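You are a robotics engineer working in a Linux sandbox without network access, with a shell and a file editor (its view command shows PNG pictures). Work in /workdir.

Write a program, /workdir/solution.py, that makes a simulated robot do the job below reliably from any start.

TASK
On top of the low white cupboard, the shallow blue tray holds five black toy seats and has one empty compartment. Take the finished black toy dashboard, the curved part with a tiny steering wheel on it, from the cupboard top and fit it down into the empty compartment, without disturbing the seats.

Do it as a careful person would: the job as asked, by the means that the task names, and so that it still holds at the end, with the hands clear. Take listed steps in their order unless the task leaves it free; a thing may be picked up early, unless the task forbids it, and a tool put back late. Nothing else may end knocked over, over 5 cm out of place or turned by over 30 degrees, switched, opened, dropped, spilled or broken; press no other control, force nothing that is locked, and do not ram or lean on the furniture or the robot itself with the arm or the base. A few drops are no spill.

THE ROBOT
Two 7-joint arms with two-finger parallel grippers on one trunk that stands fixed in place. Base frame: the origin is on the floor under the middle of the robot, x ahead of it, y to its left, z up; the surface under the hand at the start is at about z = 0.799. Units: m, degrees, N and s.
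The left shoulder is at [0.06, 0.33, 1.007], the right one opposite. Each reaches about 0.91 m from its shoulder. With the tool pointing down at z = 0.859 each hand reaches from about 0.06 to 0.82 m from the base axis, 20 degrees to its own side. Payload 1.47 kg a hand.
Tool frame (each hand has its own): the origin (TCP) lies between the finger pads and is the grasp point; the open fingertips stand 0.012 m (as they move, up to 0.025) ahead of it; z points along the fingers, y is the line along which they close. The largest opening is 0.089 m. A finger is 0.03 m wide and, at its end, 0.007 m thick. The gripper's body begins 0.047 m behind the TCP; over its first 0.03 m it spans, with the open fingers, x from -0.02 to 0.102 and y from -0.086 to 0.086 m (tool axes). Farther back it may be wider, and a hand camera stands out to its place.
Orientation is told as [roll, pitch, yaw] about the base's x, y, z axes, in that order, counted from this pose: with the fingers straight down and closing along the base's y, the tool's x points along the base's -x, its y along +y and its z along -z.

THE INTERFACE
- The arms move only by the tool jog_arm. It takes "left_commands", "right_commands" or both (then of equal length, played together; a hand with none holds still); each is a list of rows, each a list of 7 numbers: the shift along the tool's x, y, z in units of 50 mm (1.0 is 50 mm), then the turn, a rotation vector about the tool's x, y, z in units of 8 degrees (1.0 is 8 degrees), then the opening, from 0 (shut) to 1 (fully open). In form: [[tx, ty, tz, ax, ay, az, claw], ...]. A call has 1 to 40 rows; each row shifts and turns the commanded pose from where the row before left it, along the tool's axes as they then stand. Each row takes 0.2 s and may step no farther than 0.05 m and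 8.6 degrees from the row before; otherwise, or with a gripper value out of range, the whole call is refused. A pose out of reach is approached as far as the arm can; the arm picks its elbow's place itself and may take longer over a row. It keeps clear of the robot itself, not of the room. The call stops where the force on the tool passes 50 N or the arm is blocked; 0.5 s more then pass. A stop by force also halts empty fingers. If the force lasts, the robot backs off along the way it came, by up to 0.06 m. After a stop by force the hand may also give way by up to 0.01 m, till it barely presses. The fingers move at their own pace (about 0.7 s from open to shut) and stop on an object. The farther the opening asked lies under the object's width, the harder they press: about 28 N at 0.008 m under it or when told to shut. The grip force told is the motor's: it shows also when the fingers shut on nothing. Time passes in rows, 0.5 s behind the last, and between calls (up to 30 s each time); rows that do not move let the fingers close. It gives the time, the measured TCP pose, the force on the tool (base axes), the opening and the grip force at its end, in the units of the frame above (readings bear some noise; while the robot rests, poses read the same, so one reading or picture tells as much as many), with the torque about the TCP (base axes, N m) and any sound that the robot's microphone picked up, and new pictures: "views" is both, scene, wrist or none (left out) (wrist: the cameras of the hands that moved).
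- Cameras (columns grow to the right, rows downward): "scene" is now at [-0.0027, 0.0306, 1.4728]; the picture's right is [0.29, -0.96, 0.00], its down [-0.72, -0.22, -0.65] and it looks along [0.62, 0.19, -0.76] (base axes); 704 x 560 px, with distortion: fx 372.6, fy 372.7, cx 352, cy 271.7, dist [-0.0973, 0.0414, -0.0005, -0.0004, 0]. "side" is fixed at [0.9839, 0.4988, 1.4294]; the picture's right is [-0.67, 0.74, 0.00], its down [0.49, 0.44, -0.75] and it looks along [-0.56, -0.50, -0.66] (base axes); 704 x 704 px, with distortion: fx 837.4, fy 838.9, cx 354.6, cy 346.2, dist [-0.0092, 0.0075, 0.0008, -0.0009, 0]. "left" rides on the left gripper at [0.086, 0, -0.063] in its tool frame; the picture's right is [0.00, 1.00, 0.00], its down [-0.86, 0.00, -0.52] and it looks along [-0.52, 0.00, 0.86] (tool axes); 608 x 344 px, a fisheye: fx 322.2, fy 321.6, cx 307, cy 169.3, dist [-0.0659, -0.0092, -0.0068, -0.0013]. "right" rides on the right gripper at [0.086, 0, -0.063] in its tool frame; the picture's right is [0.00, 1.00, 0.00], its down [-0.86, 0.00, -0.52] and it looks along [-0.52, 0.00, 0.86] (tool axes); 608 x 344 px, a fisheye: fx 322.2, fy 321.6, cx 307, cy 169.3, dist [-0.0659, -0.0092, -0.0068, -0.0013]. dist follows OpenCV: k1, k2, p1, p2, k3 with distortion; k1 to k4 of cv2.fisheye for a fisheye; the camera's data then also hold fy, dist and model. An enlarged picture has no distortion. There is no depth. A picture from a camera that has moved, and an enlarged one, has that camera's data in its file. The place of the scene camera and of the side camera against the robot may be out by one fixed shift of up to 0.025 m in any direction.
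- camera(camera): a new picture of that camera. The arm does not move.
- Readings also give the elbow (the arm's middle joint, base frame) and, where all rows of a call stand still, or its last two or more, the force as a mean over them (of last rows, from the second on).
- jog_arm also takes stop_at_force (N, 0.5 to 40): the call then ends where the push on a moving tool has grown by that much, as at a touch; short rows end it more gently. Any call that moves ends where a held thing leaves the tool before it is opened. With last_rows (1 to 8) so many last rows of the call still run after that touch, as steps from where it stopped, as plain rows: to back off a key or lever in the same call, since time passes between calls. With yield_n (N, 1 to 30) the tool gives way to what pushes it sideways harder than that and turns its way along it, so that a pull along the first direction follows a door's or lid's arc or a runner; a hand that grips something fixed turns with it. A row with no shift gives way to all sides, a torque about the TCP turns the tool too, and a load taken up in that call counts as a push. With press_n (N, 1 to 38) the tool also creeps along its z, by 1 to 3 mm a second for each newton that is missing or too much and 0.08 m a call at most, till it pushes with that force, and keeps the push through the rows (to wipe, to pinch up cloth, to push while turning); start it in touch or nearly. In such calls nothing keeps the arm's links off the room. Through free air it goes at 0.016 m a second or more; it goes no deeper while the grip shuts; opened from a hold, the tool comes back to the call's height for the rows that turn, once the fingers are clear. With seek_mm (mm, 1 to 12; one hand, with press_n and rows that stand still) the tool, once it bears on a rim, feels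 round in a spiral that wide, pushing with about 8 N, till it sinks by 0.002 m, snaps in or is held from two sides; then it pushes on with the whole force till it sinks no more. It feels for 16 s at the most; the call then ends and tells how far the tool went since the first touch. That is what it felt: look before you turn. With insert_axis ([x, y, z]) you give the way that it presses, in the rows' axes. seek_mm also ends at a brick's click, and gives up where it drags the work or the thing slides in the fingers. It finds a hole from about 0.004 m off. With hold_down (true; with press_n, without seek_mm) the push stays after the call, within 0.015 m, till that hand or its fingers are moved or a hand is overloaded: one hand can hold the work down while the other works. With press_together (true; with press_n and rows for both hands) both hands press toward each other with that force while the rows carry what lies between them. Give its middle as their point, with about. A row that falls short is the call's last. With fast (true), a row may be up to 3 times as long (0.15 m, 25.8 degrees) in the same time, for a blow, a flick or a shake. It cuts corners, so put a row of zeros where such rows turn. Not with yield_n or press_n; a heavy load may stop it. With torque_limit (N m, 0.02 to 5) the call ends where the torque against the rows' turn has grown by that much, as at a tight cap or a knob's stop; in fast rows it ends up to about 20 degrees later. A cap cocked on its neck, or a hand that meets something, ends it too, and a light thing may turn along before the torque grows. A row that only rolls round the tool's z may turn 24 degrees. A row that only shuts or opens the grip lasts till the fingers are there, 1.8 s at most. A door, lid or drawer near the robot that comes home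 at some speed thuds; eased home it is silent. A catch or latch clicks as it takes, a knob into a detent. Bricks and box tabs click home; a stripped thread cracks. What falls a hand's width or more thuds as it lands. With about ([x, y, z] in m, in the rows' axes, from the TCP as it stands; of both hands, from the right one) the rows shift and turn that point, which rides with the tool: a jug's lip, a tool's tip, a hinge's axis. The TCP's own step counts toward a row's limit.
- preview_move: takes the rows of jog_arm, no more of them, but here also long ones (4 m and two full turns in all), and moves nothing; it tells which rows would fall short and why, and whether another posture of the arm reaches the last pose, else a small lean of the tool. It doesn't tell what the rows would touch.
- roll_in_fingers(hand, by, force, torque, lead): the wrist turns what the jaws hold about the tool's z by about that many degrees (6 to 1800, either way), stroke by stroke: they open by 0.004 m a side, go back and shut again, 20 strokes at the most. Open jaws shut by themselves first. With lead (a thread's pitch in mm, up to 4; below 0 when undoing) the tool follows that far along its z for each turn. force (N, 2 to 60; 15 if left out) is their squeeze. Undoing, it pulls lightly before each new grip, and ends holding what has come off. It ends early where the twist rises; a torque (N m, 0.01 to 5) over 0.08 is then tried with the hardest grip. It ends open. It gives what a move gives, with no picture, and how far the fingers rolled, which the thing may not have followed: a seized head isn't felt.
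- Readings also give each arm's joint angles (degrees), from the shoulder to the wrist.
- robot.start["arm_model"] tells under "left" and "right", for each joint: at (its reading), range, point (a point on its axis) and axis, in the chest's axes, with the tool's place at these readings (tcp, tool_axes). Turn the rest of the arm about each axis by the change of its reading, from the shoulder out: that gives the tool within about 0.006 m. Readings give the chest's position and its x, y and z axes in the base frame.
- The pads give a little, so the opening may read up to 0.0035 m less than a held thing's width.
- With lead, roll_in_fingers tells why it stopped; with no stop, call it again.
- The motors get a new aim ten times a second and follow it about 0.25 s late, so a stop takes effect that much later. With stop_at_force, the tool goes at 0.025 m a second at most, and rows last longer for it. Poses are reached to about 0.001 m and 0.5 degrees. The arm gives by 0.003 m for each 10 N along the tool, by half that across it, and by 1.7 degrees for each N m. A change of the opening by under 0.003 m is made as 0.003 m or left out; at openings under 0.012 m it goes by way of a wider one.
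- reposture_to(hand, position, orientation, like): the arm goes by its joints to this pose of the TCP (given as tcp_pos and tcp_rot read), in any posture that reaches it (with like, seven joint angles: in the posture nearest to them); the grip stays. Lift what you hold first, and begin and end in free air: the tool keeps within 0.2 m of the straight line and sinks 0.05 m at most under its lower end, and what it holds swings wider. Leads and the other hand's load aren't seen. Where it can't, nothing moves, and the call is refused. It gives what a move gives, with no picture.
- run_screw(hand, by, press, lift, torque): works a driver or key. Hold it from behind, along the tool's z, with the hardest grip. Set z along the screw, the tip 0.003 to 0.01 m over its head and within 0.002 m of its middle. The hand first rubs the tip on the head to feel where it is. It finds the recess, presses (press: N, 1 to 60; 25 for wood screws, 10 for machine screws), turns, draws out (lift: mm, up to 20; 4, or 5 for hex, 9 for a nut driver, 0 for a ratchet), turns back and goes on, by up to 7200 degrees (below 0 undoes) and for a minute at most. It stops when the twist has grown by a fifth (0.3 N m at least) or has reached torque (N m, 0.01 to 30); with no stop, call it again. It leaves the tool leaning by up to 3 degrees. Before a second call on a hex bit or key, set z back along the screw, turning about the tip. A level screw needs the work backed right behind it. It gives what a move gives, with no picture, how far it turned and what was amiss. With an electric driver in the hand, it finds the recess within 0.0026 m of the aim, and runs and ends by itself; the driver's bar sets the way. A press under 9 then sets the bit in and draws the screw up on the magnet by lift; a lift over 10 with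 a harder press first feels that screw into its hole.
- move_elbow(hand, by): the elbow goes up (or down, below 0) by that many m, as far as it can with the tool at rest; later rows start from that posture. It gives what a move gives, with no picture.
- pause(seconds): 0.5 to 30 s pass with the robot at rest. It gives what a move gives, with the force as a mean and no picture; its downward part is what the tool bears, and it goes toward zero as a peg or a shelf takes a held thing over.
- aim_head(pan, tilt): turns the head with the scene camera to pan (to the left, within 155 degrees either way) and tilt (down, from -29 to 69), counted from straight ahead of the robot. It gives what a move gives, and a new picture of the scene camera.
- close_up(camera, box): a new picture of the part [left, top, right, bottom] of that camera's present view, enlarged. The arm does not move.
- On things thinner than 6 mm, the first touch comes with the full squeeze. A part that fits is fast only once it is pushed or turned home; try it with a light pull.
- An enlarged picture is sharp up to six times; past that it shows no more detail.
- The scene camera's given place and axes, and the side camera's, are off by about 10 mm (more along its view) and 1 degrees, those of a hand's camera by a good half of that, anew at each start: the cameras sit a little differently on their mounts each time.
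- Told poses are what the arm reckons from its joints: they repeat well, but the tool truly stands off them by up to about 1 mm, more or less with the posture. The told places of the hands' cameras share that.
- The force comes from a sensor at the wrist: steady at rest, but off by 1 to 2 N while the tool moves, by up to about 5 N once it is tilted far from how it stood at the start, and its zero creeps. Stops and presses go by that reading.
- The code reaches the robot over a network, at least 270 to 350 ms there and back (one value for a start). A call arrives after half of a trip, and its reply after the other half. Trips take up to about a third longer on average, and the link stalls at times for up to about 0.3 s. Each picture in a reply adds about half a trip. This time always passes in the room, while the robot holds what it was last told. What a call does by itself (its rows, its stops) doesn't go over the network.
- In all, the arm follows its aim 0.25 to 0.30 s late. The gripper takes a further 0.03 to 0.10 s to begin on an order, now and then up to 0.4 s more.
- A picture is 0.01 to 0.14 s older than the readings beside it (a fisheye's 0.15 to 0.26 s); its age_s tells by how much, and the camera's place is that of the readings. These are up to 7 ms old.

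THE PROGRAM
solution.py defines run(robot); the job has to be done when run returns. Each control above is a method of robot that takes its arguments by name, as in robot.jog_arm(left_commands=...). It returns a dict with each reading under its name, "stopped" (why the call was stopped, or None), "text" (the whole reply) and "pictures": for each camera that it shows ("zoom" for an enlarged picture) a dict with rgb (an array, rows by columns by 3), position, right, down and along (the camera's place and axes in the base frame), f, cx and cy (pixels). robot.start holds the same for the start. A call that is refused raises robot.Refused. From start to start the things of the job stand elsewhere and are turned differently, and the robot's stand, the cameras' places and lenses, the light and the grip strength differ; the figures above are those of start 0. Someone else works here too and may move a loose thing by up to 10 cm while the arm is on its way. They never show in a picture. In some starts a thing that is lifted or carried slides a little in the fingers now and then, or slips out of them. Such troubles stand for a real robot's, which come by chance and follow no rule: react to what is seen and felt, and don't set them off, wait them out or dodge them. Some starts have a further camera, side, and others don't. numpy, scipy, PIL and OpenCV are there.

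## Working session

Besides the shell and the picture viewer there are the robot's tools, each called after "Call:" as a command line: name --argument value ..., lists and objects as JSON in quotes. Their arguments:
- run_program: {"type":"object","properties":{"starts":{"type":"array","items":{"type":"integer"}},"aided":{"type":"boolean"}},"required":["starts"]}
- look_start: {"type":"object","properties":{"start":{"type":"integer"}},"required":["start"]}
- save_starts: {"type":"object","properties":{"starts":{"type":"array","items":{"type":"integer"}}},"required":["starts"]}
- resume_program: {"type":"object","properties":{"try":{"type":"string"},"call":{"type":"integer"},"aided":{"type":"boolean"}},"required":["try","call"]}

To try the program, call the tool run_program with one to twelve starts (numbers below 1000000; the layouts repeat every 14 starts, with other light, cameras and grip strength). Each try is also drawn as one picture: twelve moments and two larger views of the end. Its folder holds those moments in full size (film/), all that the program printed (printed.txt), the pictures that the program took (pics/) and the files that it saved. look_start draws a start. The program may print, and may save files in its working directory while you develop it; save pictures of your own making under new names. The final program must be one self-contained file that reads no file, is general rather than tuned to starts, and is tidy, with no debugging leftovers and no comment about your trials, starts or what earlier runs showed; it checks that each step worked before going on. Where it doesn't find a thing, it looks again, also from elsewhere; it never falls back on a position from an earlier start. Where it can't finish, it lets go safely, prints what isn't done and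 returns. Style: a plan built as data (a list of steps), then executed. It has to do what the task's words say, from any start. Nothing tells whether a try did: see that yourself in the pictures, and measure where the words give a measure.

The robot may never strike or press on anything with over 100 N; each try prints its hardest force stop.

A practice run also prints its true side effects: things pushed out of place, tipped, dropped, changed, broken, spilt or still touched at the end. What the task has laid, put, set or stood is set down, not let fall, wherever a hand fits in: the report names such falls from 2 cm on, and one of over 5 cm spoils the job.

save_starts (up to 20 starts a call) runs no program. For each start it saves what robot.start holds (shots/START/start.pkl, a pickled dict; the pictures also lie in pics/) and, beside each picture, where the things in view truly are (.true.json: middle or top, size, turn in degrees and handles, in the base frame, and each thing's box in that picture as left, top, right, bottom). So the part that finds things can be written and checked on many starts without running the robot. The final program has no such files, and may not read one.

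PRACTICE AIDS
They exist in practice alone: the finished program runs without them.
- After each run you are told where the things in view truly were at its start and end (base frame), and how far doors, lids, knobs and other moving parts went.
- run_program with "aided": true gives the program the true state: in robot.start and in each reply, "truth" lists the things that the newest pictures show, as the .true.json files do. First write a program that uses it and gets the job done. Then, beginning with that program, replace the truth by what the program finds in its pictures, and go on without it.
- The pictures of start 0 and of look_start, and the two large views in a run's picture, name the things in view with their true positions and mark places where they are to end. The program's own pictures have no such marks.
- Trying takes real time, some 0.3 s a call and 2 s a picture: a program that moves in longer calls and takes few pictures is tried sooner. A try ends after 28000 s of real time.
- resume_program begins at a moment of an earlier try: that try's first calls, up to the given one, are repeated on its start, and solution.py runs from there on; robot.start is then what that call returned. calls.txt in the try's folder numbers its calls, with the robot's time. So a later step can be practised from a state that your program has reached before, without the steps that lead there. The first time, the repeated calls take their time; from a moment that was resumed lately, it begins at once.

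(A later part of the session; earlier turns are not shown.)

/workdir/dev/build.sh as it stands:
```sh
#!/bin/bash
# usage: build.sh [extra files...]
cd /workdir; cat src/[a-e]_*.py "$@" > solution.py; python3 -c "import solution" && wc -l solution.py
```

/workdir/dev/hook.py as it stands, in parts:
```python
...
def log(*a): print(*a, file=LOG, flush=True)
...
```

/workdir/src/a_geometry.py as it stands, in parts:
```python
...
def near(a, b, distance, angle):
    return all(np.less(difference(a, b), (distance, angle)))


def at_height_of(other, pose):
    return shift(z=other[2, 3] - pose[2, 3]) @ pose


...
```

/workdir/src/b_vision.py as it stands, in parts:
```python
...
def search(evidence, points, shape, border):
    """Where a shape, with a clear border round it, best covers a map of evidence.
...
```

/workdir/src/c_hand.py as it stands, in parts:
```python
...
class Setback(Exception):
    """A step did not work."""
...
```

```bash
cd /workdir; cat -n src/e_*.py; cat dev/brief.sh dev/sum.sh dev/t_force.py; ls runs | tail -30
```

```text
     1	
     2	
     3	# -------------------------------------------------------------------------------------- the job
     4	
     5	class Job:
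     6	    """The steps of the job and what they have found out. A step raises Setback if it did not work."""
     7	
     8	    HEAD_AIMS = ((0, 43), (25, 43), (-25, 43), (0, 58), (0, 30))                            # pan, tilt
     9	    TRAY_VIEWS = ((0.30, 20, 0), (0.34, 35, 70), (0.34, 35, -70))                           # distance, tilt, roll
    10	    TOP_VIEWS = ((-0.24, -0.03), (-0.17, 0.13), (-0.18, -0.18), (-0.1, 0.26), (0.0, 0.14))  # spots, from the tray
    11	    CELL_VIEWS = (((0.28, 0, 0), (0.33, 40, 0)), ((0.28, 10, 40), (0.33, 30, -40)))         # pairs, as for the tray
    12	
    13	    def __init__(self, robot):
    14	        self.robot, self.hand = robot, Hand(robot)
    15	        self.tray = self.room = None
    16	        self.dragged = np.zeros(2)         # how far the tray has crept while the hand was at it
    17	        self.part = None                   # the dashboard as last seen
    18	        self.lie = self.held = None        # how it lay when taken; its pose in the tool's frame while held
    19	        self.grip = self.placing = None    # the tool in the dashboard's frame, and in the tray's as it lets go
    20	        self.views, self.way_back, self.surveys = [], [], 0
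    21	
    22	    def clear_the_view(self):
    23	        """Raise the right forearm about its elbow, which stays where it is, and draw the left hand aside."""
    24	        start = self.robot.start
    25	        arm, bend = start["arm_model"]["right"], np.array([0, 0, 0, -40, 0, 0, 0])
    26	        elbow, swing = chest_pose(start) @ shift(*arm["point"][3]), np.multiply(arm["axis"][3], bend[3])
    27	        raised = elbow @ nudge([0, 0, 0, *swing]) @ inverse(elbow) @ tool_pose(start, "right")
    28	        self.hand.take(self.robot.reposture_to(hand="right", like=(arm["at"] + bend).tolist(), **pose_arguments(raised)))
    29	        self.hand.reposture(shift(0.45, 0.33) @ leaning(0, 20, FULL_OPENING))
    30	
    31	    def spot_the_tray(self):
    32	        for pan, tilt in self.HEAD_AIMS:
    33	            self.tray = find_tray(View(self.robot.aim_head(pan=pan, tilt=tilt)["pictures"]["scene"]))
    34	            if self.tray is not None:
    35	                return
    36	        raise Setback("no blue tray is in sight")
    37	
    38	    def survey(self):
    39	        """Calibrate the hand camera on the tray, find the empty compartment and map the cupboard top.
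    40	
    41	        Each further survey looks at one more spot.
    42	        """
    43	        hand, views = self.hand, []
    44	        self.surveys += 1
    45	        hand.set_opening(FULL_OPENING)
    46	        for distance, tilt, roll in self.TRAY_VIEWS:
    47	            hand.aim(self.tray[:3, 3], distance, tilt, roll)
    48	            views.append(hand.look())
    49	            seen = find_tray(views[-1])
    50	            self.tray = self.tray if seen is None else seen
    51	        for spot in self.TOP_VIEWS[:1 + self.surveys]:
    52	            hand.aim(self.tray[:3, 3] + (*spot, 0), 0.36)
    53	            views.append(hand.look())
    54	        hand.mount, self.tray = calibrate(views, self.tray)
    55	        self.tray, support = fit_tray(views, self.tray)
    56	        if support < 0.55:
    57	            raise Setback("the tray's outline does not fit the pictures")
    58	        cell = find_empty_cell(views[0], self.tray) if self.room is None else same_cell(self.room, self.tray)
    59	        if cell is None:
    60	            raise Setback("no compartment stands out as empty")
    61	        self.room, self.views = Room(views, self.tray, cell), views
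    62	
    63	    def spot_the_dashboard(self):
    64	        part, support = best_fit(find_dashboard(view, self.room, WORK_MIDDLE, 0.4) for view in self.views)
    65	        if support < 0.35:
    66	            raise Setback("it is not in sight on the bare top")
    67	        self.part = part
    68	
    69	    def measure_the_dashboard(self):
    70	        """Look from above where it was last seen, and follow it if it has been moved."""
    71	        hand = self.hand
    72	        if self.part is None:
    73	            raise Setback("it has not been spotted yet")
    74	        for _ in range(3):
    75	            expected = self.part[:3, 3]
    76	            hand.aim(expected, 0.28)
    77	            view = hand.look()
    78	            self.part, support = find_dashboard(view, self.room, expected, 0.17)
    79	            if support < 0.35:
    80	                break
    81	            if np.linalg.norm(self.part[:2, 3] - expected[:2]) < 0.04:
    82	                self.part, support = find_dashboard(hand.zoom(self.part, 0.03), self.room, self.part[:3, 3], 0.06)
    83	                if support < 0.7:
    84	                    break
    85	                self.room = Room(self.views + [view], self.tray, self.room.cell, self.part)
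    86	                return
    87	        raise Setback("the dashboard is not where it was seen")
    88	
    89	    def reach_for_it(self):
    90	        """Choose a grip that suits the whole way to the compartment, and hover over it."""
    91	        hand, room = self.hand, self.room
    92	        self.lie, self.grip = lie_of(self.part), best_grip(room, hand, self.part)
    93	        if self.grip is None:
    94	            self.push_it(ways_clear(room, self.part))
    95	            raise Setback("it lay too close to other things, and has been pushed clear")
    96	        pick, held = self.part @ self.grip, inverse(self.grip)
    97	        lifted, placing = shift(z=CARRY_LIFT) @ pick, best_placing(room, hand, self.lie, held)[1]
    98	        hand.set_opening(PICK_OPENING)
    99	        hand.line_up([pick, lifted, *carry_route(room, lifted, staging_pose(room, placing, held), held), placing])
   100	
   101	    def take_it(self):
   102	        """Come down in stages, measuring the dashboard anew at each, then close on its ends and lift it.
   103	
   104	        The fingers close only a little past its width, so that they cannot fling it should it slip.
   105	        """
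   106	        hand = self.hand
   107	        for height in (0.06, 0.02, 0.0):
   108	            hand.move(shift(z=height) @ self.part @ self.grip, touch=5 if height < 0.05 else None)
   109	            part, support = fit_lying([hand.zoom(self.part, 0.015)], self.part, [5, 3, 2, 1.5])
   110	            if support < 0.6 or not near(part, self.part, 0.008 if height else 0.003, 6):
   111	                raise Setback("the dashboard has been moved")
   112	            self.part = part
   113	        self.held, self.way_back = inverse(hand.pose) @ self.part, []
   114	        for pinch in (0.004, 0.0072):
   115	            hand.set_opening(self.lie.width - pinch)
   116	            if hand.squeeze > 10:
   117	                break
   118	        self.check_the_grip()
   119	        hand.move(shift(z=CARRY_LIFT) @ hand.pose, step=0.01)
   120	        self.measure_in_hand()
   121	
   122	    def carry_it(self):
   123	        """Carry it low over the bare top to a spot short of the tray, and see how it sits in the fingers."""
   124	        start = self.hand.pose
   125	        route = carry_route(self.room, start, staging_pose(self.room, self.plan_the_placing(), self.held), self.held)
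   126	        self.hand.move(*route, step=0.02, swing=6)
   127	        self.way_back = [*route[::-1], start]
   128	        self.measure_in_hand()
   129	
   130	    def measure_the_tray(self, far_views=None):
   131	        """From a fresh look close by, or from some views farther off, which do not tell its height as well."""
   132	        tray, support = fit_tray(far_views or [self.hand.look()], self.tray)
   133	        if support < 0.6 or not near(tray, self.tray, 0.015, 6):
   134	            raise Setback("the tray is not where it was seen")
   135	        self.dragged += (tray - self.tray)[:2, 3]
   136	        self.tray = self.room.tray = at_height_of(self.tray, tray) if far_views else tray
   137	
   138	    def fit_it_in(self):
   139	        """Lower it into the mouth of the compartment, and let go once it is seen to be in line with it.
   140	
   141	        Pads that bear on the rim would drag the tray as they open, so their height is corrected by feel.
   142	        The hand may dip as it turns, so it turns only where it hovers.
   143	        """
   144	        hand, hover = self.hand, shift(z=0.006)
   145	        goal = self.plan_the_placing()
   146	        hand.move(at_height_of(hand.pose, goal), step=0.02)
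   147	        hand.move(hover @ goal, touch=5)
   148	        unloaded, bearing = hand.upward_force(), False
   149	        for _ in range(7):
   150	            self.measure_the_tray()
   151	            steady = self.watch_in_hand()
   152	            goal = self.tray @ self.placing if steady else self.plan_the_placing()
   153	            if steady and not bearing and near(hand.pose, goal, 0.001, 1):
   154	                hand.set_opening(hand.opening + RELEASE_GAIN)
   155	                self.part, self.held = hand.pose @ self.held, None
   156	                hand.move(shift(z=0.04) @ hand.pose, step=0.015)
   157	                return
   158	            if not near(at_height_of(goal, hand.pose), goal, 0.002, 0.6):
   159	                hand.move(at_height_of(hover @ goal, hand.pose), hover @ goal, step=0.003, swing=1)
   160	            with contextlib.suppress(Setback):
   161	                hand.move(goal, step=0.002, touch=3)
   162	            bearing = hand.upward_force() > unloaded + 0.4
   163	            if bearing:
   164	                self.placing = shift(z=(hand.pose - goal)[2, 3] + MM) @ self.placing
   165	        raise Setback("the dashboard does not come into line with the compartment")
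   166	
   167	    def see_it_seated(self):
   168	        """Check that it lies on the compartment's floor. If it hangs on the rim, ease it in, or else off the tray."""
   169	        room = self.room
   170	        for _ in range(6):
   171	            self.inspect_the_cell()
   172	            cell, lie = self.tray @ room.cell, lie_of(self.part).pose
   173	            corners, way_in = moved(self.part, DASHBOARD_CORNERS), cell[:2, 3] - footprint(self.part)[0]
   174	            if (corners - moved(cell @ lie, DASHBOARD_CORNERS))[:, 2].max() < 0.0035:
   175	                if np.linalg.norm(way_in) < 0.008:
   176	                    return
   177	                raise Setback("the dashboard lies beside the tray")
   178	            if room.off_tray(corners[corners[:, 2].argmin()]) > 0:
   179	                self.push_it(ways_clear(room, self.part))
   180	            else:
   181	                downhill = unit((self.part @ inverse(lie))[:2, 2])
   182	                self.push_it([way_in + 0.003 * downhill])
   183	        raise Setback("the dashboard stays caught on the rim")
   184	
   185	    def withdraw(self):
   186	        self.hand.rise_to(NOMINAL_TOP + CLEAR_HEIGHT)
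   187	        self.hand.jog([self.hand.aloft(self.hand.pose)])
   188	
   189	    def check_the_grip(self):
   190	        if abs(self.hand.opening - self.lie.width) > 0.003 or self.hand.squeeze < 5:
   191	            raise Setback("the dashboard is not held by its ends")
   192	
   193	    def measure_in_hand(self):
   194	        """Measure how it sits in the fingers, against the white cupboard top."""
   195	        hand = self.hand
   196	        self.check_the_grip()
   197	        view = hand.zoom(hand.pose @ self.held, 0.008)
   198	        part, support = fit_pose([view], DASHBOARD, hand.pose @ self.held, [4, 4, 1, 6, 3, 8], [5, 3, 2, 1.2, 1.2])
   199	        if support < 0.6:
   200	            raise Setback("the dashboard has shifted in the fingers")
   201	        self.held = inverse(hand.pose) @ part
   202	
   203	    def watch_in_hand(self):
   204	        """Over the tray, tell whether it still sits in the fingers as last measured; if not, note how it sits now."""
   205	        hand = self.hand
   206	        self.check_the_grip()
   207	        view = hand.zoom(hand.pose @ self.held, 0.008)
   208	        expected = hand.pose @ self.held
   209	        part, support = fit_faint([view], expected, [2, 2, 0.5, 2, 2, 4])
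   210	        if support < 0.35:
   211	            raise Setback("the dashboard has shifted in the fingers")
   212	        steady = near(at_height_of(expected, part), expected, 0.001, 5)
   213	        if not steady:
   214	            self.held = inverse(hand.pose) @ part
   215	        return steady
   216	
   217	    def plan_the_placing(self):
   218	        """The tool's pose for letting go, which is also noted relative to the tray."""
   219	        goal = best_placing(self.room, self.hand, self.lie, self.held)[1]
   220	        if goal is None:
   221	            raise Setback("the dashboard cannot go in as it is held")
   222	        self.placing = inverse(self.tray) @ goal
   223	        return goal
   224	
   225	    def inspect_the_cell(self):
   226	        """Find the dashboard in the compartment or tipped on a rim; failing that, look again from elsewhere."""
   227	        hand = self.hand
   228	        hand.rise_to(NOMINAL_TOP + CLEAR_HEIGHT)
   229	        hand.set_opening(FULL_OPENING)
   230	        for pair in self.CELL_VIEWS:
   231	            cell, views, zooms = self.tray @ self.room.cell, [], []
   232	            for manner in pair:
   233	                hand.aim(cell[:3, 3], *manner)
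   234	                views.append(hand.look())
   235	                zooms.append(hand.zoom(cell, 0.03))
   236	            self.measure_the_tray(views)
   237	            part = find_on_tray(zooms, self.room)
   238	            if part is not None:
   239	                self.part = part
   240	                return
   241	        raise Setback("the dashboard is not on the tray")
   242	
   243	    def push_it(self, ways):
   244	        """Push the dashboard lightly, by whichever of some shifts suits the fingers best."""
   245	        hand = self.hand
   246	        if np.linalg.norm(self.dragged) > 0.03:
   247	            raise Setback("more pushing would drag the tray out of its place")
   248	        stroke = best_of(push_stroke(self.room, hand, self.part, way) for way in ways)[1]
   249	        if stroke is None:
   250	            raise Setback("the fingers cannot get at the dashboard")
   251	        hand.set_opening(0)
   252	        hand.line_up(stroke)
   253	        hand.move(shift(z=0.025) @ stroke[0])
   254	        with contextlib.suppress(Setback):
   255	            hand.move(*stroke, step=0.002, touch=2)
   256	        hand.move(between(hand.pose, stroke[0], step=0.003)[0], shift(z=0.04) @ stroke[0])
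   257	
   258	    def let_go_safely(self):
   259	        """Set down what is still held where it was picked up, open the fingers and lift the hand clear."""
   260	        hand = self.hand
   261	        if self.held is not None:
   262	            with contextlib.suppress(Setback, self.robot.Refused):
   263	                if hand.squeeze > 5 and self.way_back:
   264	                    hand.rise_to(self.way_back[0][2, 3])
   265	                    hand.jog(self.way_back, step=0.02, swing=6)
   266	                if hand.squeeze > 5:
   267	                    gap = lowest(hand.pose @ self.held) - self.room.top - MM
   268	                    hand.jog([shift(z=-max(gap, 0)) @ hand.pose], touch=5)
   269	            self.part, self.held = hand.pose @ self.held, None
   270	            with contextlib.suppress(Setback, self.robot.Refused):
   271	                hand.set_opening(self.lie.width + RELEASE_GAIN)
   272	        with contextlib.suppress(Setback, self.robot.Refused):
   273	            hand.rise_to(NOMINAL_TOP + CLEAR_HEIGHT)
   274	
   275	
   276	Step = collections.namedtuple("Step", "name action fallback")  # the fallback names the step to go on from after a setback
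   277	
   278	PLAN = [
   279	    Step("clear the view", Job.clear_the_view, fallback="clear the view"),
   280	    Step("spot the tray", Job.spot_the_tray, fallback="clear the view"),
   281	    Step("survey the cupboard top", Job.survey, fallback="clear the view"),
   282	    Step("spot the dashboard", Job.spot_the_dashboard, fallback="see it seated"),
   283	    Step("measure the dashboard", Job.measure_the_dashboard, fallback="survey the cupboard top"),
   284	    Step("reach for it", Job.reach_for_it, fallback="survey the cupboard top"),
   285	    Step("take it", Job.take_it, fallback="measure the dashboard"),
   286	    Step("carry it to the tray", Job.carry_it, fallback="measure the dashboard"),
   287	    Step("measure the tray", Job.measure_the_tray, fallback="survey the cupboard top"),
   288	    Step("fit it into the compartment", Job.fit_it_in, fallback="see it seated"),
   289	    Step("see it seated", Job.see_it_seated, fallback="measure the dashboard"),
   290	    Step("withdraw the hand", Job.withdraw, fallback="withdraw the hand"),
   291	]
   292	MAX_SETBACKS = 12
   293	
   294	
   295	def run(robot):
   296	    job, names = Job(robot), [step.name for step in PLAN]
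   297	    index = setbacks = 0
   298	    while index < len(PLAN):
   299	        step = PLAN[index]
   300	        try:
   301	            step.action(job)
   302	            index += 1
   303	        except (Setback, robot.Refused) as trouble:
   304	            print(f"Could not {step.name}: {trouble}")
   305	            job.let_go_safely()
   306	            setbacks += 1
   307	            if setbacks > MAX_SETBACKS:
   308	                print("Not done:", ", ".join(names[index:]))
   309	                return
   310	            index = names.index(step.fallback)
   311	    print("Done: the dashboard lies in the compartment.")
#!/bin/bash
# brief.sh run from-step [lines]
awk "/^$2/{c++} c>=1" /workdir/runs/$1/log.txt | grep -v "preview\|^  rep" | sed -E 's/ q=\[[^]]*\] e=\[[^]]*\]//; s/ +/ /g; s/\[ /[/g' | head -${3:-30} | cut -c1-190
#!/bin/bash
# last n runs: found poses and pushes
for r in $(ls /workdir/runs | tail -$1); do echo == $r; grep -E "^ +(found|NONE)|SETBACK|stopped" /workdir/runs/$r/log.txt | sed -E 's/ +/ /g; s/\[ /[/g; s/ q=\[[^]]*\] e=\[[^]]*\]//; s/found [0-9]+ cpu [0-9.]+ in cell//' | head -${2:-9} | cut -c1-130; done
import glob,re,sys,numpy as np
for run in sorted(sum([glob.glob('runs/'+a+'*') for a in sys.argv[1:]],[])):
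    try: L=open(run+'/log.txt').read()
    except: continue
    if 'fit_it_in' not in L: continue
    S=L.split('fit_it_in')[-1]; A=S.split('see_it_seated')[0]
    J=[(float(re.search(r'w=([\d.]+)',l)[1]),eval(re.search(r'F=(\[.*?\])',l)[1])[2],float(re.search(r'\[(.*?)\]',l)[1].split()[2])) for l in A.split('\n') if l.startswith('  jog')]
    T=[np.array(re.search(r'\[(.*?)\]',l)[1].split(),float) for l in S.split('\n') if 'fit tray' in l]
    dep=re.findall(r'depth (\S+)',A)
    print(run[5:].replace('start',''),'F',[j[1] for j in J],'z',J[-2][2],'trayz',T[0][2],'dep',dep[-1:],'moved %.1f'%(np.linalg.norm((T[1]-T[0])[:2]) if len(T)>1 else -1))
031_start106
031_start112
031_start113
031_start114
031_start115
031_start116
031_start117
031_start118
032_start117
032_start119
032_start120
032_start121
032_start122
032_start123
032_start124
032_start125
032_start126
032_start127
032_start128
032_start131
033_start100
033_start104
033_start112
033_start116
033_start121
033_start122
033_start123
033_start63
033_start64
033_start67
```

```bash
cd /workdir; python3 - <<'E'
p='src/e_job.py'; s=open(p).read()
old='''        if support < 0.35:
            raise Setback("the dashboard has shifted in the fingers")
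        steady = near(at_height_of(expected, part), expected, 0.001, 5)
        if not steady:
'''
new='''        steady = near(at_height_of(expected, part), expected, 0.001, 5)
        if support < (0.25 if steady else 0.35):
            raise Setback("the dashboard has shifted in the fingers")
        if not steady:
'''
assert old in s
open(p,'w').write(s.replace(old,new))
E
mkdir -p keep/v6; cp src/*.py keep/v6/; dev/build.sh dev/hook.py
```

```text
1245 solution.py
```

Call:
run_program --starts '[132,133,134,135,136,137,138,139,67,122]'

```text
start 132: the program ran to its end; ended at 122 s after 56 calls; force stops 0; side effects: none; picture: runs/034_start132/film.png
truly, at the start (base frame, m): finished toy dashboard middle [0.606, 0.187, 0.804], turned 129.0 degrees; front right cell of the blue packing tray top [0.757, -0.002, 0.802], turned -90.0 degrees; parts bin middle [0.69, -0.2, 0.862], turned -93.0 degrees; yellow weighing dish middle [0.668, 0.32, 0.81], turned -86.0 degrees; toy rear seat middle [0.758, 0.064, 0.809], turned -90.0 degrees; toy rear seat middle [0.799, 0.002, 0.809], turned -90.0 degrees; blue packing tray middle [0.778, 0.06, 0.808], turned -90.0 degrees
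truly, at the end (base frame, m): finished toy dashboard middle [0.757, -0.002, 0.806], turned 90.0 degrees; front right cell of the blue packing tray top [0.757, -0.002, 0.802], turned -90.0 degrees; toy rear seat middle [0.758, 0.064, 0.809], turned -90.0 degrees; toy rear seat middle [0.758, 0.126, 0.809], turned -90.0 degrees; blue packing tray middle [0.778, 0.06, 0.808], turned -90.0 degrees; toy rear seat middle [0.799, 0.064, 0.809], turned -90.0 degrees; toy rear seat middle [0.799, 0.126, 0.809], turned -90.0 degrees; toy rear seat middle [0.799, 0.002, 0.809], turned -90.0 degrees; yellow weighing dish middle [0.668, 0.32, 0.81], turned -86.0 degrees; parts bin middle [0.69, -0.2, 0.862], turned -93.0 degrees; tape dispenser middle [0.79, 0.32, 0.836], turned -80.0 degrees
truly, parts that move: left supply cupboard door turns from 0 (shut) to 108 (open) degrees: 0 at the start, 0 to 0 on the way, 0 at the end
Done: the dashboard lies in the compartment.

start 133: the program ran to its end; ended at 118 s after 56 calls; force stops 0; side effects: none; picture: runs/034_start133/film.png
truly, at the start (base frame, m): finished toy dashboard middle [0.68, 0.228, 0.804], turned 50.0 degrees; front right cell of the blue packing tray top [0.731, -0.002, 0.802], turned -90.0 degrees; parts bin middle [0.69, -0.2, 0.862], turned -93.0 degrees; yellow weighing dish middle [0.642, 0.32, 0.81], turned -86.0 degrees; toy rear seat middle [0.732, 0.064, 0.809], turned -90.0 degrees; toy rear seat middle [0.773, 0.002, 0.809], turned -90.0 degrees; blue packing tray middle [0.752, 0.06, 0.808], turned -90.0 degrees; toy rear seat middle [0.732, 0.126, 0.809], turned -90.0 degrees; toy rear seat middle [0.773, 0.064, 0.809], turned -90.0 degrees
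truly, at the end (base frame, m): finished toy dashboard middle [0.731, -0.002, 0.806], turned 90.0 degrees; front right cell of the blue packing tray top [0.731, -0.002, 0.802], turned -90.0 degrees; toy rear seat middle [0.732, 0.064, 0.809], turned -90.0 degrees; toy rear seat middle [0.732, 0.126, 0.809], turned -90.0 degrees; blue packing tray middle [0.752, 0.06, 0.808], turned -90.0 degrees; toy rear seat middle [0.773, 0.064, 0.809], turned -90.0 degrees; toy rear seat middle [0.773, 0.126, 0.809], turned -90.0 degrees; toy rear seat middle [0.773, 0.002, 0.809], turned -90.0 degrees; yellow weighing dish middle [0.642, 0.32, 0.81], turned -86.0 degrees; parts bin middle [0.69, -0.2, 0.862], turned -93.0 degrees; tape dispenser middle [0.79, 0.32, 0.836], turned -80.0 degrees
truly, parts that move: left supply cupboard door turns from 0 (shut) to 108 (open) degrees: 0 at the start, 0 to 0 on the way, 0 at the end
Done: the dashboard lies in the compartment.

start 134: the program ran to its end; ended at 123 s after 56 calls; force stops 0; side effects: none; picture: runs/034_start134/film.png
truly, at the start (base frame, m): finished toy dashboard middle [0.732, 0.072, 0.804], turned -110.0 degrees; front right cell of the blue packing tray top [0.789, 0.013, 0.802], turned -90.0 degrees; parts bin middle [0.79, -0.25, 0.862], turned -93.0 degrees
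truly, at the end (base frame, m): finished toy dashboard middle [0.79, 0.014, 0.806], turned -89.0 degrees; front right cell of the blue packing tray top [0.789, 0.013, 0.802], turned -90.0 degrees; toy rear seat middle [0.79, 0.079, 0.809], turned -90.0 degrees; toy rear seat middle [0.79, 0.141, 0.809], turned -90.0 degrees; blue packing tray middle [0.81, 0.075, 0.808], turned -90.0 degrees; toy rear seat middle [0.831, 0.079, 0.809], turned -90.0 degrees; toy rear seat middle [0.831, 0.141, 0.809], turned -90.0 degrees; toy rear seat middle [0.831, 0.017, 0.809], turned -90.0 degrees; yellow weighing dish middle [0.7, 0.335, 0.81], turned -86.0 degrees; tape dispenser middle [0.89, 0.27, 0.836], turned -80.0 degrees
truly, parts that move: left supply cupboard door turns from 0 (shut) to 108 (open) degrees: 0 at the start, 0 to 0 on the way, 0 at the end
Done: the dashboard lies in the compartment.

start 135: the program ran to its end; ended at 119 s after 56 calls; force stops 0; side effects: none; picture: runs/034_start135/film.png
truly, at the start (base frame, m): finished toy dashboard middle [0.619, 0.207, 0.804], turned 82.0 degrees; front right cell of the blue packing tray top [0.781, -0.002, 0.802], turned -90.0 degrees; parts bin middle [0.69, -0.2, 0.862], turned -93.0 degrees; yellow weighing dish middle [0.692, 0.32, 0.81], turned -86.0 degrees
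truly, at the end (base frame, m): finished toy dashboard middle [0.781, -0.002, 0.806], turned 91.0 degrees; front right cell of the blue packing tray top [0.781, -0.002, 0.802], turned -90.0 degrees; toy rear seat middle [0.782, 0.064, 0.809], turned -90.0 degrees; toy rear seat middle [0.782, 0.126, 0.809], turned -90.0 degrees; blue packing tray middle [0.802, 0.06, 0.808], turned -90.0 degrees; toy rear seat middle [0.823, 0.064, 0.809], turned -90.0 degrees; toy rear seat middle [0.823, 0.126, 0.809], turned -90.0 degrees; toy rear seat middle [0.823, 0.002, 0.809], turned -90.0 degrees; yellow weighing dish middle [0.692, 0.32, 0.81], turned -86.0 degrees; parts bin middle [0.69, -0.2, 0.862], turned -93.0 degrees; tape dispenser middle [0.79, 0.32, 0.836], turned -80.0 degrees
truly, parts that move: left supply cupboard door turns from 0 (shut) to 108 (open) degrees: 0 at the start, 0 to 0 on the way, 0 at the end
Done: the dashboard lies in the compartment.

start 136: the program ran to its end; ended at 128 s after 57 calls; force stops 0; side effects: none; picture: runs/034_start136/film.png
truly, at the start (base frame, m): finished toy dashboard middle [0.58, 0.162, 0.804], turned -64.0 degrees; front right cell of the blue packing tray top [0.829, -0.002, 0.802], turned -90.0 degrees; parts bin middle [0.74, -0.2, 0.862], turned -93.0 degrees; toy rear seat middle [0.83, 0.064, 0.809], turned -90.0 degrees
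truly, at the end (base frame, m): finished toy dashboard middle [0.829, -0.005, 0.806], turned -103.0 degrees; front right cell of the blue packing tray top [0.829, -0.002, 0.802], turned -90.0 degrees; toy rear seat middle [0.83, 0.126, 0.809], turned -90.0 degrees; toy rear seat middle [0.83, 0.064, 0.809], turned -90.0 degrees; blue packing tray middle [0.85, 0.06, 0.808], turned -90.0 degrees; toy rear seat middle [0.871, 0.126, 0.809], turned -90.0 degrees; toy rear seat middle [0.871, 0.064, 0.809], turned -90.0 degrees; yellow weighing dish middle [0.74, 0.32, 0.81], turned -86.0 degrees; toy rear seat middle [0.871, 0.002, 0.809], turned -90.0 degrees; parts bin middle [0.74, -0.2, 0.862], turned -93.0 degrees; tape dispenser middle [0.84, 0.32, 0.836], turned -80.0 degrees
truly, parts that move: left supply cupboard door turns from 0 (shut) to 108 (open) degrees: 0 at the start, 0 to 0 on the way, 0 at the end
Done: the dashboard lies in the compartment.

start 137: the program ran to its end; ended at 121 s after 56 calls; force stops 0; side effects: none; picture: runs/034_start137/film.png
truly, at the start (base frame, m): finished toy dashboard middle [0.545, 0.099, 0.804], turned -118.0 degrees; front right cell of the blue packing tray top [0.752, -0.052, 0.802], turned -90.0 degrees; parts bin middle [0.69, -0.25, 0.862], turned -93.0 degrees; yellow weighing dish middle [0.663, 0.27, 0.81], turned -86.0 degrees; toy rear seat middle [0.753, 0.076, 0.809], turned -90.0 degrees
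truly, at the end (base frame, m): finished toy dashboard middle [0.753, -0.054, 0.806], turned -89.0 degrees; front right cell of the blue packing tray top [0.752, -0.052, 0.802], turned -90.0 degrees; toy rear seat middle [0.753, 0.014, 0.809], turned -90.0 degrees; toy rear seat middle [0.753, 0.076, 0.809], turned -90.0 degrees; blue packing tray middle [0.773, 0.01, 0.808], turned -90.0 degrees; toy rear seat middle [0.794, 0.014, 0.809], turned -90.0 degrees; toy rear seat middle [0.794, 0.076, 0.809], turned -90.0 degrees; toy rear seat middle [0.794, -0.048, 0.809], turned -90.0 degrees; yellow weighing dish middle [0.663, 0.27, 0.81], turned -86.0 degrees; parts bin middle [0.69, -0.25, 0.862], turned -93.0 degrees; tape dispenser middle [0.79, 0.27, 0.836], turned -80.0 degrees
truly, parts that move: left supply cupboard door turns from 0 (shut) to 108 (open) degrees: 0 at the start, 0 to 0 on the way, 0 at the end
Done: the dashboard lies in the compartment.

start 138: the program ran to its end; ended at 120 s after 56 calls; force stops 0; side effects: none; picture: runs/034_start138/film.png
truly, at the start (base frame, m): finished toy dashboard middle [0.599, 0.048, 0.804], turned 86.0 degrees; front right cell of the blue packing tray top [0.693, -0.002, 0.802], turned -90.0 degrees; yellow weighing dish middle [0.604, 0.32, 0.81], turned -86.0 degrees; toy rear seat middle [0.694, 0.126, 0.809], turned -90.0 degrees; toy rear seat middle [0.694, 0.064, 0.809], turned -90.0 degrees
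truly, at the end (base frame, m): finished toy dashboard middle [0.693, -0.004, 0.806], turned 91.0 degrees; front right cell of the blue packing tray top [0.693, -0.002, 0.802], turned -90.0 degrees; toy rear seat middle [0.694, 0.064, 0.809], turned -90.0 degrees; toy rear seat middle [0.694, 0.126, 0.809], turned -90.0 degrees; blue packing tray middle [0.714, 0.06, 0.808], turned -90.0 degrees; toy rear seat middle [0.735, 0.064, 0.809], turned -90.0 degrees; toy rear seat middle [0.735, 0.126, 0.809], turned -90.0 degrees; toy rear seat middle [0.735, 0.002, 0.809], turned -90.0 degrees; yellow weighing dish middle [0.604, 0.32, 0.81], turned -86.0 degrees; parts bin middle [0.74, -0.2, 0.862], turned -93.0 degrees
truly, parts that move: left supply cupboard door turns from 0 (shut) to 108 (open) degrees: 0 at the start, 0 to 0 on the way, 0 at the end; right supply cupboard door turns from 0 (shut) to 108 (open) degrees: 0 at the start, 0 to 0 on the way, 0 at the end
Done: the dashboard lies in the compartment.

start 139: the program ran to its end; ended at 127 s after 56 calls; force stops 0; side effects: none; picture: runs/034_start139/film.png
truly, at the start (base frame, m): finished toy dashboard middle [0.569, -0.008, 0.804], turned -40.0 degrees; front right cell of the blue packing tray top [0.739, -0.052, 0.802], turned -90.0 degrees; yellow weighing dish middle [0.65, 0.27, 0.81], turned -86.0 degrees; parts bin middle [0.74, -0.2, 0.862], turned -93.0 degrees; toy rear seat middle [0.74, 0.014, 0.809], turned -90.0 degrees; toy rear seat middle [0.781, -0.048, 0.809], turned -90.0 degrees; blue packing tray middle [0.76, 0.01, 0.808], turned -90.0 degrees; toy rear seat middle [0.74, 0.076, 0.809], turned -90.0 degrees; toy rear seat middle [0.781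, 0.014, 0.809], turned -90.0 degrees
truly, at the end (base frame, m): finished toy dashboard middle [0.739, -0.055, 0.806], turned -102.0 degrees; front right cell of the blue packing tray top [0.739, -0.052, 0.802], turned -90.0 degrees; toy rear seat middle [0.74, 0.014, 0.809], turned -90.0 degrees; toy rear seat middle [0.74, 0.076, 0.809], turned -90.0 degrees; blue packing tray middle [0.76, 0.01, 0.808], turned -90.0 degrees; toy rear seat middle [0.781, 0.014, 0.809], turned -90.0 degrees; toy rear seat middle [0.781, 0.076, 0.809], turned -90.0 degrees; toy rear seat middle [0.781, -0.048, 0.809], turned -90.0 degrees; yellow weighing dish middle [0.65, 0.27, 0.81], turned -86.0 degrees; parts bin middle [0.74, -0.2, 0.862], turned -93.0 degrees
truly, parts that move: right supply cupboard door turns from 0 (shut) to 108 (open) degrees: 0 at the start, 0 to 0 on the way, 0 at the end
Done: the dashboard lies in the compartment.

start 67: the program ran to its end; ended at 124 s after 56 calls; force stops 0; side effects: none; picture: runs/034_start67/film.png
truly, at the start (base frame, m): finished toy dashboard middle [0.545, 0.099, 0.804], turned -118.0 degrees; front right cell of the blue packing tray top [0.752, -0.052, 0.802], turned -90.0 degrees; parts bin middle [0.69, -0.25, 0.862], turned -93.0 degrees; toy rear seat middle [0.753, 0.014, 0.809], turned -90.0 degrees; toy rear seat middle [0.794, -0.048, 0.809], turned -90.0 degrees; blue packing tray middle [0.773, 0.01, 0.808], turned -90.0 degrees; toy rear seat middle [0.753, 0.076, 0.809], turned -90.0 degrees; toy rear seat middle [0.794, 0.014, 0.809], turned -90.0 degrees; yellow weighing dish middle [0.663, 0.27, 0.81], turned -86.0 degrees
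truly, at the end (base frame, m): finished toy dashboard middle [0.754, -0.052, 0.806], turned -90.0 degrees; front right cell of the blue packing tray top [0.752, -0.052, 0.802], turned -90.0 degrees; toy rear seat middle [0.753, 0.014, 0.809], turned -90.0 degrees; toy rear seat middle [0.753, 0.076, 0.809], turned -90.0 degrees; blue packing tray middle [0.773, 0.01, 0.808], turned -90.0 degrees; toy rear seat middle [0.794, 0.014, 0.809], turned -90.0 degrees; toy rear seat middle [0.794, 0.076, 0.809], turned -90.0 degrees; toy rear seat middle [0.794, -0.048, 0.809], turned -90.0 degrees; yellow weighing dish middle [0.663, 0.27, 0.81], turned -86.0 degrees; parts bin middle [0.69, -0.25, 0.862], turned -93.0 degrees; tape dispenser middle [0.79, 0.27, 0.836], turned -80.0 degrees
truly, parts that move: left supply cupboard door turns from 0 (shut) to 108 (open) degrees: 0 at the start, 0 to 0 on the way, 0 at the end
Done: the dashboard lies in the compartment.

start 122: the program ran to its end; ended at 122 s after 56 calls; force stops 0; side effects: none; picture: runs/034_start122/film.png
truly, at the start (base frame, m): finished toy dashboard middle [0.58, 0.162, 0.804], turned -64.0 degrees; front right cell of the blue packing tray top [0.829, -0.002, 0.802], turned -90.0 degrees; parts bin middle [0.74, -0.2, 0.862], turned -93.0 degrees
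truly, at the end (base frame, m): finished toy dashboard middle [0.829, -0.005, 0.806], turned -105.0 degrees; front right cell of the blue packing tray top [0.829, -0.002, 0.802], turned -90.0 degrees; toy rear seat middle [0.83, 0.064, 0.809], turned -90.0 degrees; toy rear seat middle [0.83, 0.126, 0.809], turned -90.0 degrees; blue packing tray middle [0.85, 0.06, 0.808], turned -90.0 degrees; toy rear seat middle [0.871, 0.064, 0.809], turned -90.0 degrees; toy rear seat middle [0.871, 0.126, 0.809], turned -90.0 degrees; yellow weighing dish middle [0.74, 0.32, 0.81], turned -86.0 degrees; toy rear seat middle [0.871, 0.002, 0.809], turned -90.0 degrees; parts bin middle [0.74, -0.2, 0.862], turned -93.0 degrees; tape dispenser middle [0.84, 0.32, 0.836], turned -80.0 degrees
truly, parts that move: left supply cupboard door turns from 0 (shut) to 108 (open) degrees: 0 at the start, 0 to 0 on the way, 0 at the end
Done: the dashboard lies in the compartment.
```

```bash
cd /workdir; python3 dev/t_force.py 034; grep -c SETBACK runs/034*/log.txt; dev/brief.sh 034_start136 fit_it_in 30; grep -h "fit faint" runs/034*/log.txt | awk '{print $3}' | tr '\n' ' '
```

```text
034_122 F [-0.2, -0.1, -0.1, -0.1, 0.2] z 841.2 trayz 797.6 dep ['3.4'] moved 0.1
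034_132 F [0.2, 0.0, 0.2, 0.1, 0.0] z 844.6 trayz 801.2 dep ['0.3'] moved 0.1
034_133 F [-0.3, -0.5, -0.6, -0.4, -0.3] z 843.7 trayz 799.3 dep ['0.6'] moved 0.3
034_134 F [0.5, 0.4, 0.6, 0.4, 0.1] z 841.8 trayz 799.3 dep ['1.4'] moved 0.3
034_135 F [-0.3, 0.0, 0.0, -0.1, 0.0] z 844.8 trayz 800.1 dep ['0.9'] moved 0.0
034_136 F [0.0, 0.0, 0.0, 0.0, 0.1] z 843.6 trayz 800.2 dep ['0.9'] moved 0.2
034_137 F [0.9, 1.2, 0.8, 1.0, 1.0] z 844.3 trayz 799.9 dep ['2.5'] moved 0.1
034_138 F [0.2, 0.3, 0.1, 0.1, 0.1] z 843.5 trayz 799.8 dep ['-0.2'] moved 0.1
034_139 F [0.1, -0.2, 0.0, 0.0, -0.2] z 842.2 trayz 799.8 dep ['1.2'] moved 0.0
034_67 F [-0.3, -0.4, -0.3, -0.4, -0.3] z 840.0 trayz 796.2 dep ['0.1'] moved 0.2
runs/034_start122/log.txt:0
runs/034_start132/log.txt:0
runs/034_start133/log.txt:0
runs/034_start134/log.txt:0
runs/034_start135/log.txt:0
runs/034_start136/log.txt:0
runs/034_start137/log.txt:0
runs/034_start138/log.txt:0
runs/034_start139/log.txt:0
runs/034_start67/log.txt:0
fit_it_in
 jog t=74.6 n=5 [821.2 -1.3 855.2] w=55.3 g=20.8 F=[1.1, -0.6, 0.0] 
 jog t=76.0 n=2 [820.7 -0.7 849.7] w=55.3 g=20.8 F=[1.0, -0.8, 0.0] 
 pause [1.0, -0.7, -0.2] [820.9 -1.2 849.2]
 fit tray s=0.97 [849.4 59.8 800.2] [0. 0. 90.1] d=[0.1 0. 0.4] [-0. 0. -0.1] 
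 fit faint s=0.66 [825.5 0. 821.3] [1.5 1.4 -103.9] d=[-0.1 -0. 0.3] [1.5 1.6 -0.2] None
 off placing [4.6 -0.9 -3.4] [0. -0. -0.3] in cell [0.7 -0.5] depth -4.5
 jog t=80.4 n=4 [820.6 -2. 843.3] w=55.3 g=20.3 F=[1.0, -0.6, 0.0] 
 pause [0.9, -0.5, 0.1] [820.7 -2.1 843.7]
 fit tray s=0.96 [849.3 60. 800.3] [0. 0. 90.1] d=[0.3 0.1 0. ] [-0. 0. -0.] 
 fit faint s=0.64 [825.3 -0.9 815.6] [0.8 -0.6 -103.9] d=[-0. -0. 0.2] [0.6 -0.8 0. ] None
 off placing [0.2 0.4 0.4] [0.1 0.2 0.2] in cell [-0.2 -0.4] depth 0.9
 jog t=84.8 n=3 [820.7 -2. 843.6] w=61.2 g=0.0 F=[1.1, -0.5, 0.0] 
 jog t=86.6 n=4 [820.1 -2.3 884.5] w=61.2 g=0.1 F=[1.0, -0.5, 0.1] 
see_it_seated
 jog t=88.3 n=4 [820.4 -1.6 968.6] w=61.2 g=0.0 F=[1.0, -0.7, -0.2] 
 jog t=90.2 n=3 [820.5 -1.5 968.3] w=88.9 g=0.0 F=[1.1, -0.5, -0.3] 
 jog t=92.0 n=4 [792.2 13.1 983.9] w=88.9 g=0.1 F=[0.7, -0.2, -0.4] 
 jog t=96.5 n=7 [663.6 70. 952.5] w=88.9 g=0.0 F=[1.6, -0.8, -0.2] 
 fit tray s=1.00 [849.2 59.5 799.7] [0. 0. 90.1] d=[-0.5 0.1 -0.6] [0. 0. 0.1] 
 fit faint s=0.54 [825.3 -1.8 802.2] [-0.2 0. -103.1] d=[1.6 -4.1 -1.4] [-29.6 -6.5 -11.5] None
 found 17 cpu 52.8 in cell [0.8 3.6 -0.1] [-0.2 0. 166.8] tray [849.2 59.5 800.3] [0. 0. 90.1]
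withdraw
 jog t=125.7 n=2 [663.9 69.3 969.3] w=88.9 g=0.0 F=[1.7, -0.8, -0.2] 
 jog t=127.6 n=5 [610.7 93.2 1079. ] w=88.9 g=0.1 F=[1.6, -0.6, -0.3] 
s=0.65 s=0.67 s=0.54 s=0.57 s=0.53 s=0.46 s=0.67 s=0.64 s=0.53 s=0.68 s=0.62 s=0.62 s=0.63 s=0.57 s=0.49 s=0.66 s=0.64 s=0.54 s=0.58 s=0.62 s=0.53 s=0.66 s=0.62 s=0.52 s=0.64 s=0.60 s=0.52 s=0.67 s=0.63 s=0.55 
```

View /workdir/runs/034_start136/film.png

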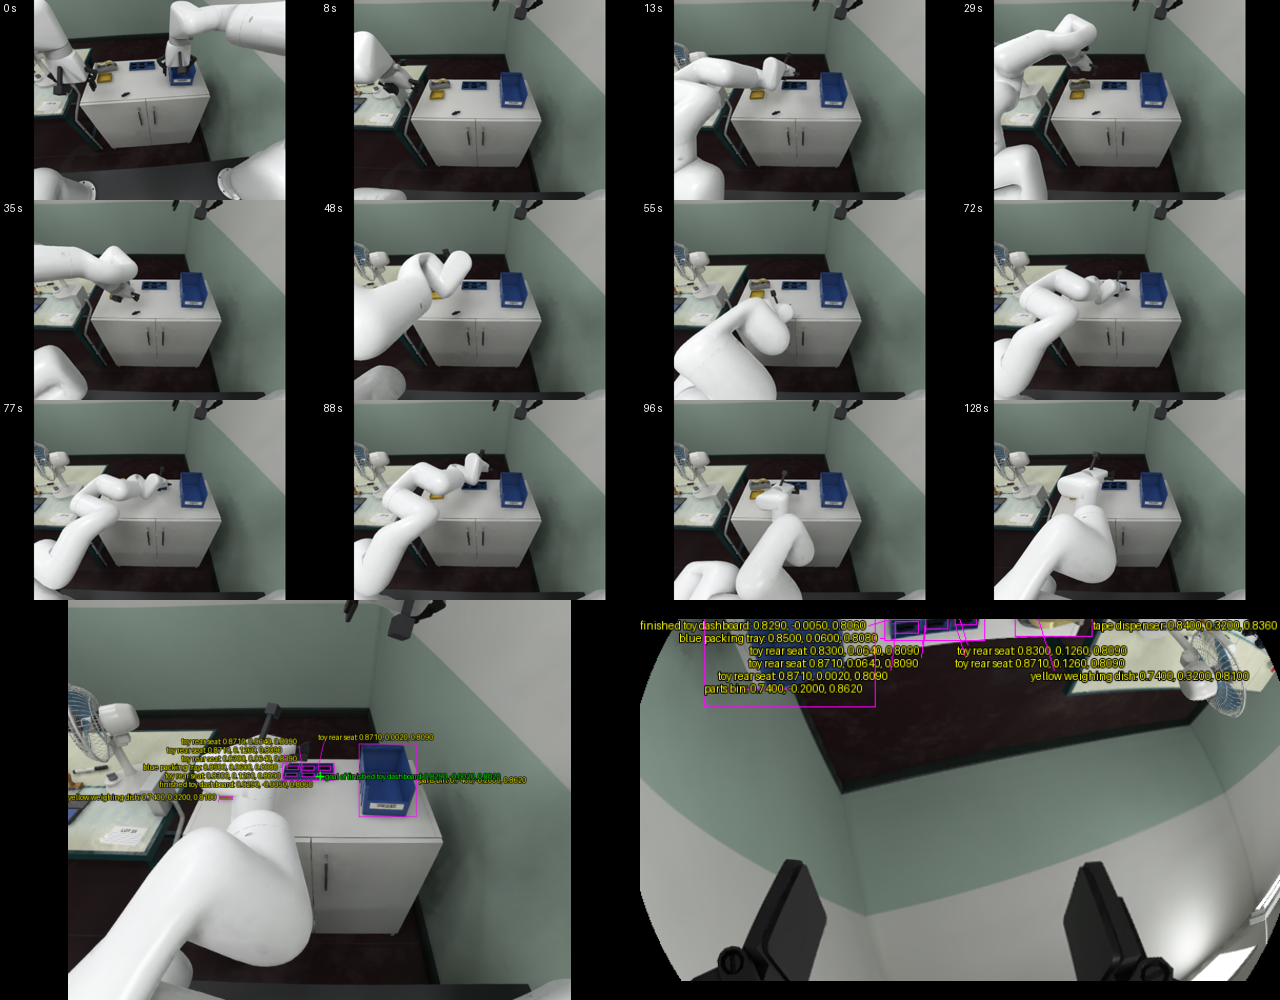

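```bash
cd /workdir; ls runs/034_start136; python3 - <<'E'
import glob,re,numpy as np,collections
D=collections.defaultdict(list)
for run in sorted(glob.glob('runs/*')):
    try: L=open(run+'/log.txt').read()
    except: continue
    m=re.search(r'start(\d+)',run)
    if not m or 'take_it' not in L or 'spot_the_tray' not in L: continue
    A=L.split('take_it')[1]
    f=[l for l in A.split('\n') if 'fit part' in l]
    if not f: continue
    p=np.array(re.search(r'\[(.*?)\]',f[0])[1].split(),float)
    D[int(m[1])%14].append((run[5:],p[:2]))
for k in sorted(D):
    med=np.median([p for _,p in D[k]],axis=0)
    print(k,len(D[k]),med.round(0),[(r,(p-med).round(0).tolist()) for r,p in D[k] if np.linalg.norm(p-med)>4])
E
grep -l "has been moved\|not where it was seen" runs/*/log.txt
```

```text
calls.txt
film
film.png
fits.pkl
log.txt
pics
printed.txt
solution.py
0 8 [669. 236.] []
1 10 [587. -38.] []
2 14 [528.  42.] []
3 9 [579. 228.] []
4 8 [586. 187.] []
5 9 [542.  56.] []
6 9 [609. 186.] []
7 8 [682. 225.] []
8 11 [730.  74.] []
9 9 [624. 204.] []
10 11 [576. 162.] []
11 11 [544. 102.] [('021_start67', [0.0, -5.0])]
12 8 [602.  46.] []
13 9 [566. -10.] []
runs/013_start36/log.txt
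runs/013_start37/log.txt
runs/013_start42/log.txt
runs/013_start43/log.txt
runs/013_start44/log.txt
runs/013_start47/log.txt
runs/014_start48/log.txt
runs/014_start49/log.txt
runs/014_start51/log.txt
runs/014_start53/log.txt
runs/014_start54/log.txt
runs/014_start56/log.txt
runs/014_start57/log.txt
runs/014_start58/log.txt
runs/014_start59/log.txt
runs/019_start44/log.txt
runs/021_start61/log.txt
runs/021_start62/log.txt
runs/021_start65/log.txt
runs/021_start67/log.txt
runs/021_start69/log.txt
runs/021_start70/log.txt
runs/028_start67/log.txt
```

```bash
cd /workdir; cat dev/x_drop.py dev/x_slip.py dev/x_feel.py dev/x_resume.py; awk 'length>120{print FILENAME":"FNR": "length}' src/*.py
```

```text
# ---- experiment: let go off the mark, to see how the part comes to lie
CASES=[(0,3,0),(0,-3,0),(0,5,0),(0,-6,0),(5,0,0),(-5,0,0),(-9,0,4),(-14,0,8),(-19,0,10),(-24,0,10),(-30,0,10),(-37,0,10)]
def _drop(self):
    hand=self.hand
    st=hand.robot.start
    try: case=next_case('drop',CASES)
    except Exception as e: log('nocounter',e); case=CASES[int(abs(sum(st['left_tcp_pos']))*1e4)%len(CASES)]
    log('CASE',case); print('CASE',case)
    self.plan_the_placing()
    hover=shift(z=.006)
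    hand.move(shift(z=hand.pose[2, 3] - self.placing[2, 3]) @ self.placing, hover @ self.placing, touch=5)
    self.measure_the_tray(); self.plan_the_placing()
    fwd=np.r_[self.placing[:2,2],0];fwd/=np.linalg.norm(fwd);side=np.cross([0,0,1],fwd)
    goal=shift(*(fwd*case[0]+side*case[1]+np.array([0,0,case[2]+3]))*MM)@self.placing
    hand.move(hover@goal,goal,touch=5)
    self.part=hand.pose@self.held
    hand.set_opening(hand.opening + RELEASE_GAIN); self.held=None
    hand.move(shift(z=0.06) @ hand.pose, step=0.015)
Job.fit_it_in=_drop

def run(robot):
    import os
    for i in range(1000):
        try: os.close(os.open(f'/workdir/dev/cases/slip_{i}', os.O_CREAT | os.O_EXCL)); break
        except FileExistsError: pass
    op=[0.045,0.052,0.0505][i%3]
    print(sorted(robot.start), op)
    h=Hand.__new__(Hand); h.robot=robot; h.offset=np.zeros(3); h.asked_opening=op; h.take(robot.start)
    p=h.pose
    try: h.jog([shift(-.058,.037)@p, shift(-.145,.034)@p@np.eye(4)],step=.02,swing=6); h.jog([shift(-.145,.134)@p],step=.02)
    except Setback as e: print(e)
    print(h.pose[:3,3],h.opening,h.squeeze)
    h.rise_to(1.0)

def fit_it_in(self):
    hand, hover = self.hand, shift(z=0.006)
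    goal = self.plan_the_placing()
    hand.move(at_height_of(hand.pose, goal), step=0.02)
    hand.move(hover @ goal, touch=5)
    self.measure_the_tray()
    if True:
        V = [self.hand.last_look]; tray, s = _fit_pose(V, TRAY, self.tray, [10, 10, 5, 0.001, 0.001, 3], (10, 5, 3, 2, 2))
        self.tray = self.room.tray = at_height_of(self.tray, tray)
    goal = self.tray @ self.placing
    f0 = hand.upward_force(); hand.move(shift(z=0.002) @ goal, step=0.002); R = []
    for k in range(14):
        f = hand.upward_force() - f0; R.append((hand.robot.pause(seconds=.5)['left_tcp_pos'][2], f))
        if f > 1.2: break
        hand.jog([shift(z=-0.0007) @ hand.pose])
    v = hand.look(); pickle.dump(dict(R=R, view=_pack(v), tray=self.tray), open('feel.pkl', 'wb'))
    print('FEEL', np.round(np.array(R[-3:]) * (1e3, 1), 1).tolist(), 'gap %.1f' % ((moved(v.tool, np.vstack(pad_shape(hand.opening)))[:, 2].min() - self.tray[2, 3] - RIM) * 1e3))
    hand.set_opening(hand.opening + RELEASE_GAIN); hand.move(shift(z=0.04) @ hand.pose, step=0.015)
Job.fit_it_in = fit_it_in
PLAN = PLAN[:10]

# ---- experiment: go on from a recorded moment with that try's calibration
import glob
def _recall(self):
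    st=self.robot.start; import re
    def gap(r):
        P=[np.array(m.split(),float) for m in re.findall(r"n=\d+ \[([^]]*)\]",open(r+'/log.txt').read())]
        return min(np.linalg.norm(p-np.array(st['left_tcp_pos'])*1e3) for p in P)
    run=sorted(glob.glob('/workdir/runs/021_*'),key=gap); log(run[0],gap(run[0]),st['clock'])
    D=pickle.load(open(run[0]+'/fits.pkl','rb')); f=[f for f in D['fits'] if 'guesses' in f][0]
    self.hand.mount=D['views'][0][1]; self.tray=f['traypose']; self.hand.asked_opening=self.hand.opening
    self.views=[View(*v) for v in D['views']]; self.part=f['pose']
    self.room=Room(self.views,D['tray'],f['cell']); self.room.tray=self.tray
    self.hand.look()
Job._recall=_recall
_names=[s.name for s in PLAN]
PLAN=[Step('recall',wrap(_recall),'recall')]+PLAN[_names.index('see it seated'):]+[Step('stop',lambda job: (_ for _ in ()).throw(SystemExit),'stop')][:0]
PLAN=[s._replace(fallback=PLAN[-1].name) for s in PLAN]
src/a_geometry.py:99: 124
src/a_geometry.py:106: 123
src/a_geometry.py:115: 129
src/a_geometry.py:124: 129
src/a_geometry.py:140: 121
src/a_geometry.py:141: 125
src/b_vision.py:236: 129
src/b_vision.py:286: 121
src/b_vision.py:298: 128
src/b_vision.py:309: 131
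src/b_vision.py:417: 124
src/c_hand.py:56: 132
src/c_hand.py:113: 124
src/d_planner.py:13: 123
src/d_planner.py:105: 122
src/e_job.py:28: 121
src/e_job.py:276: 122
```

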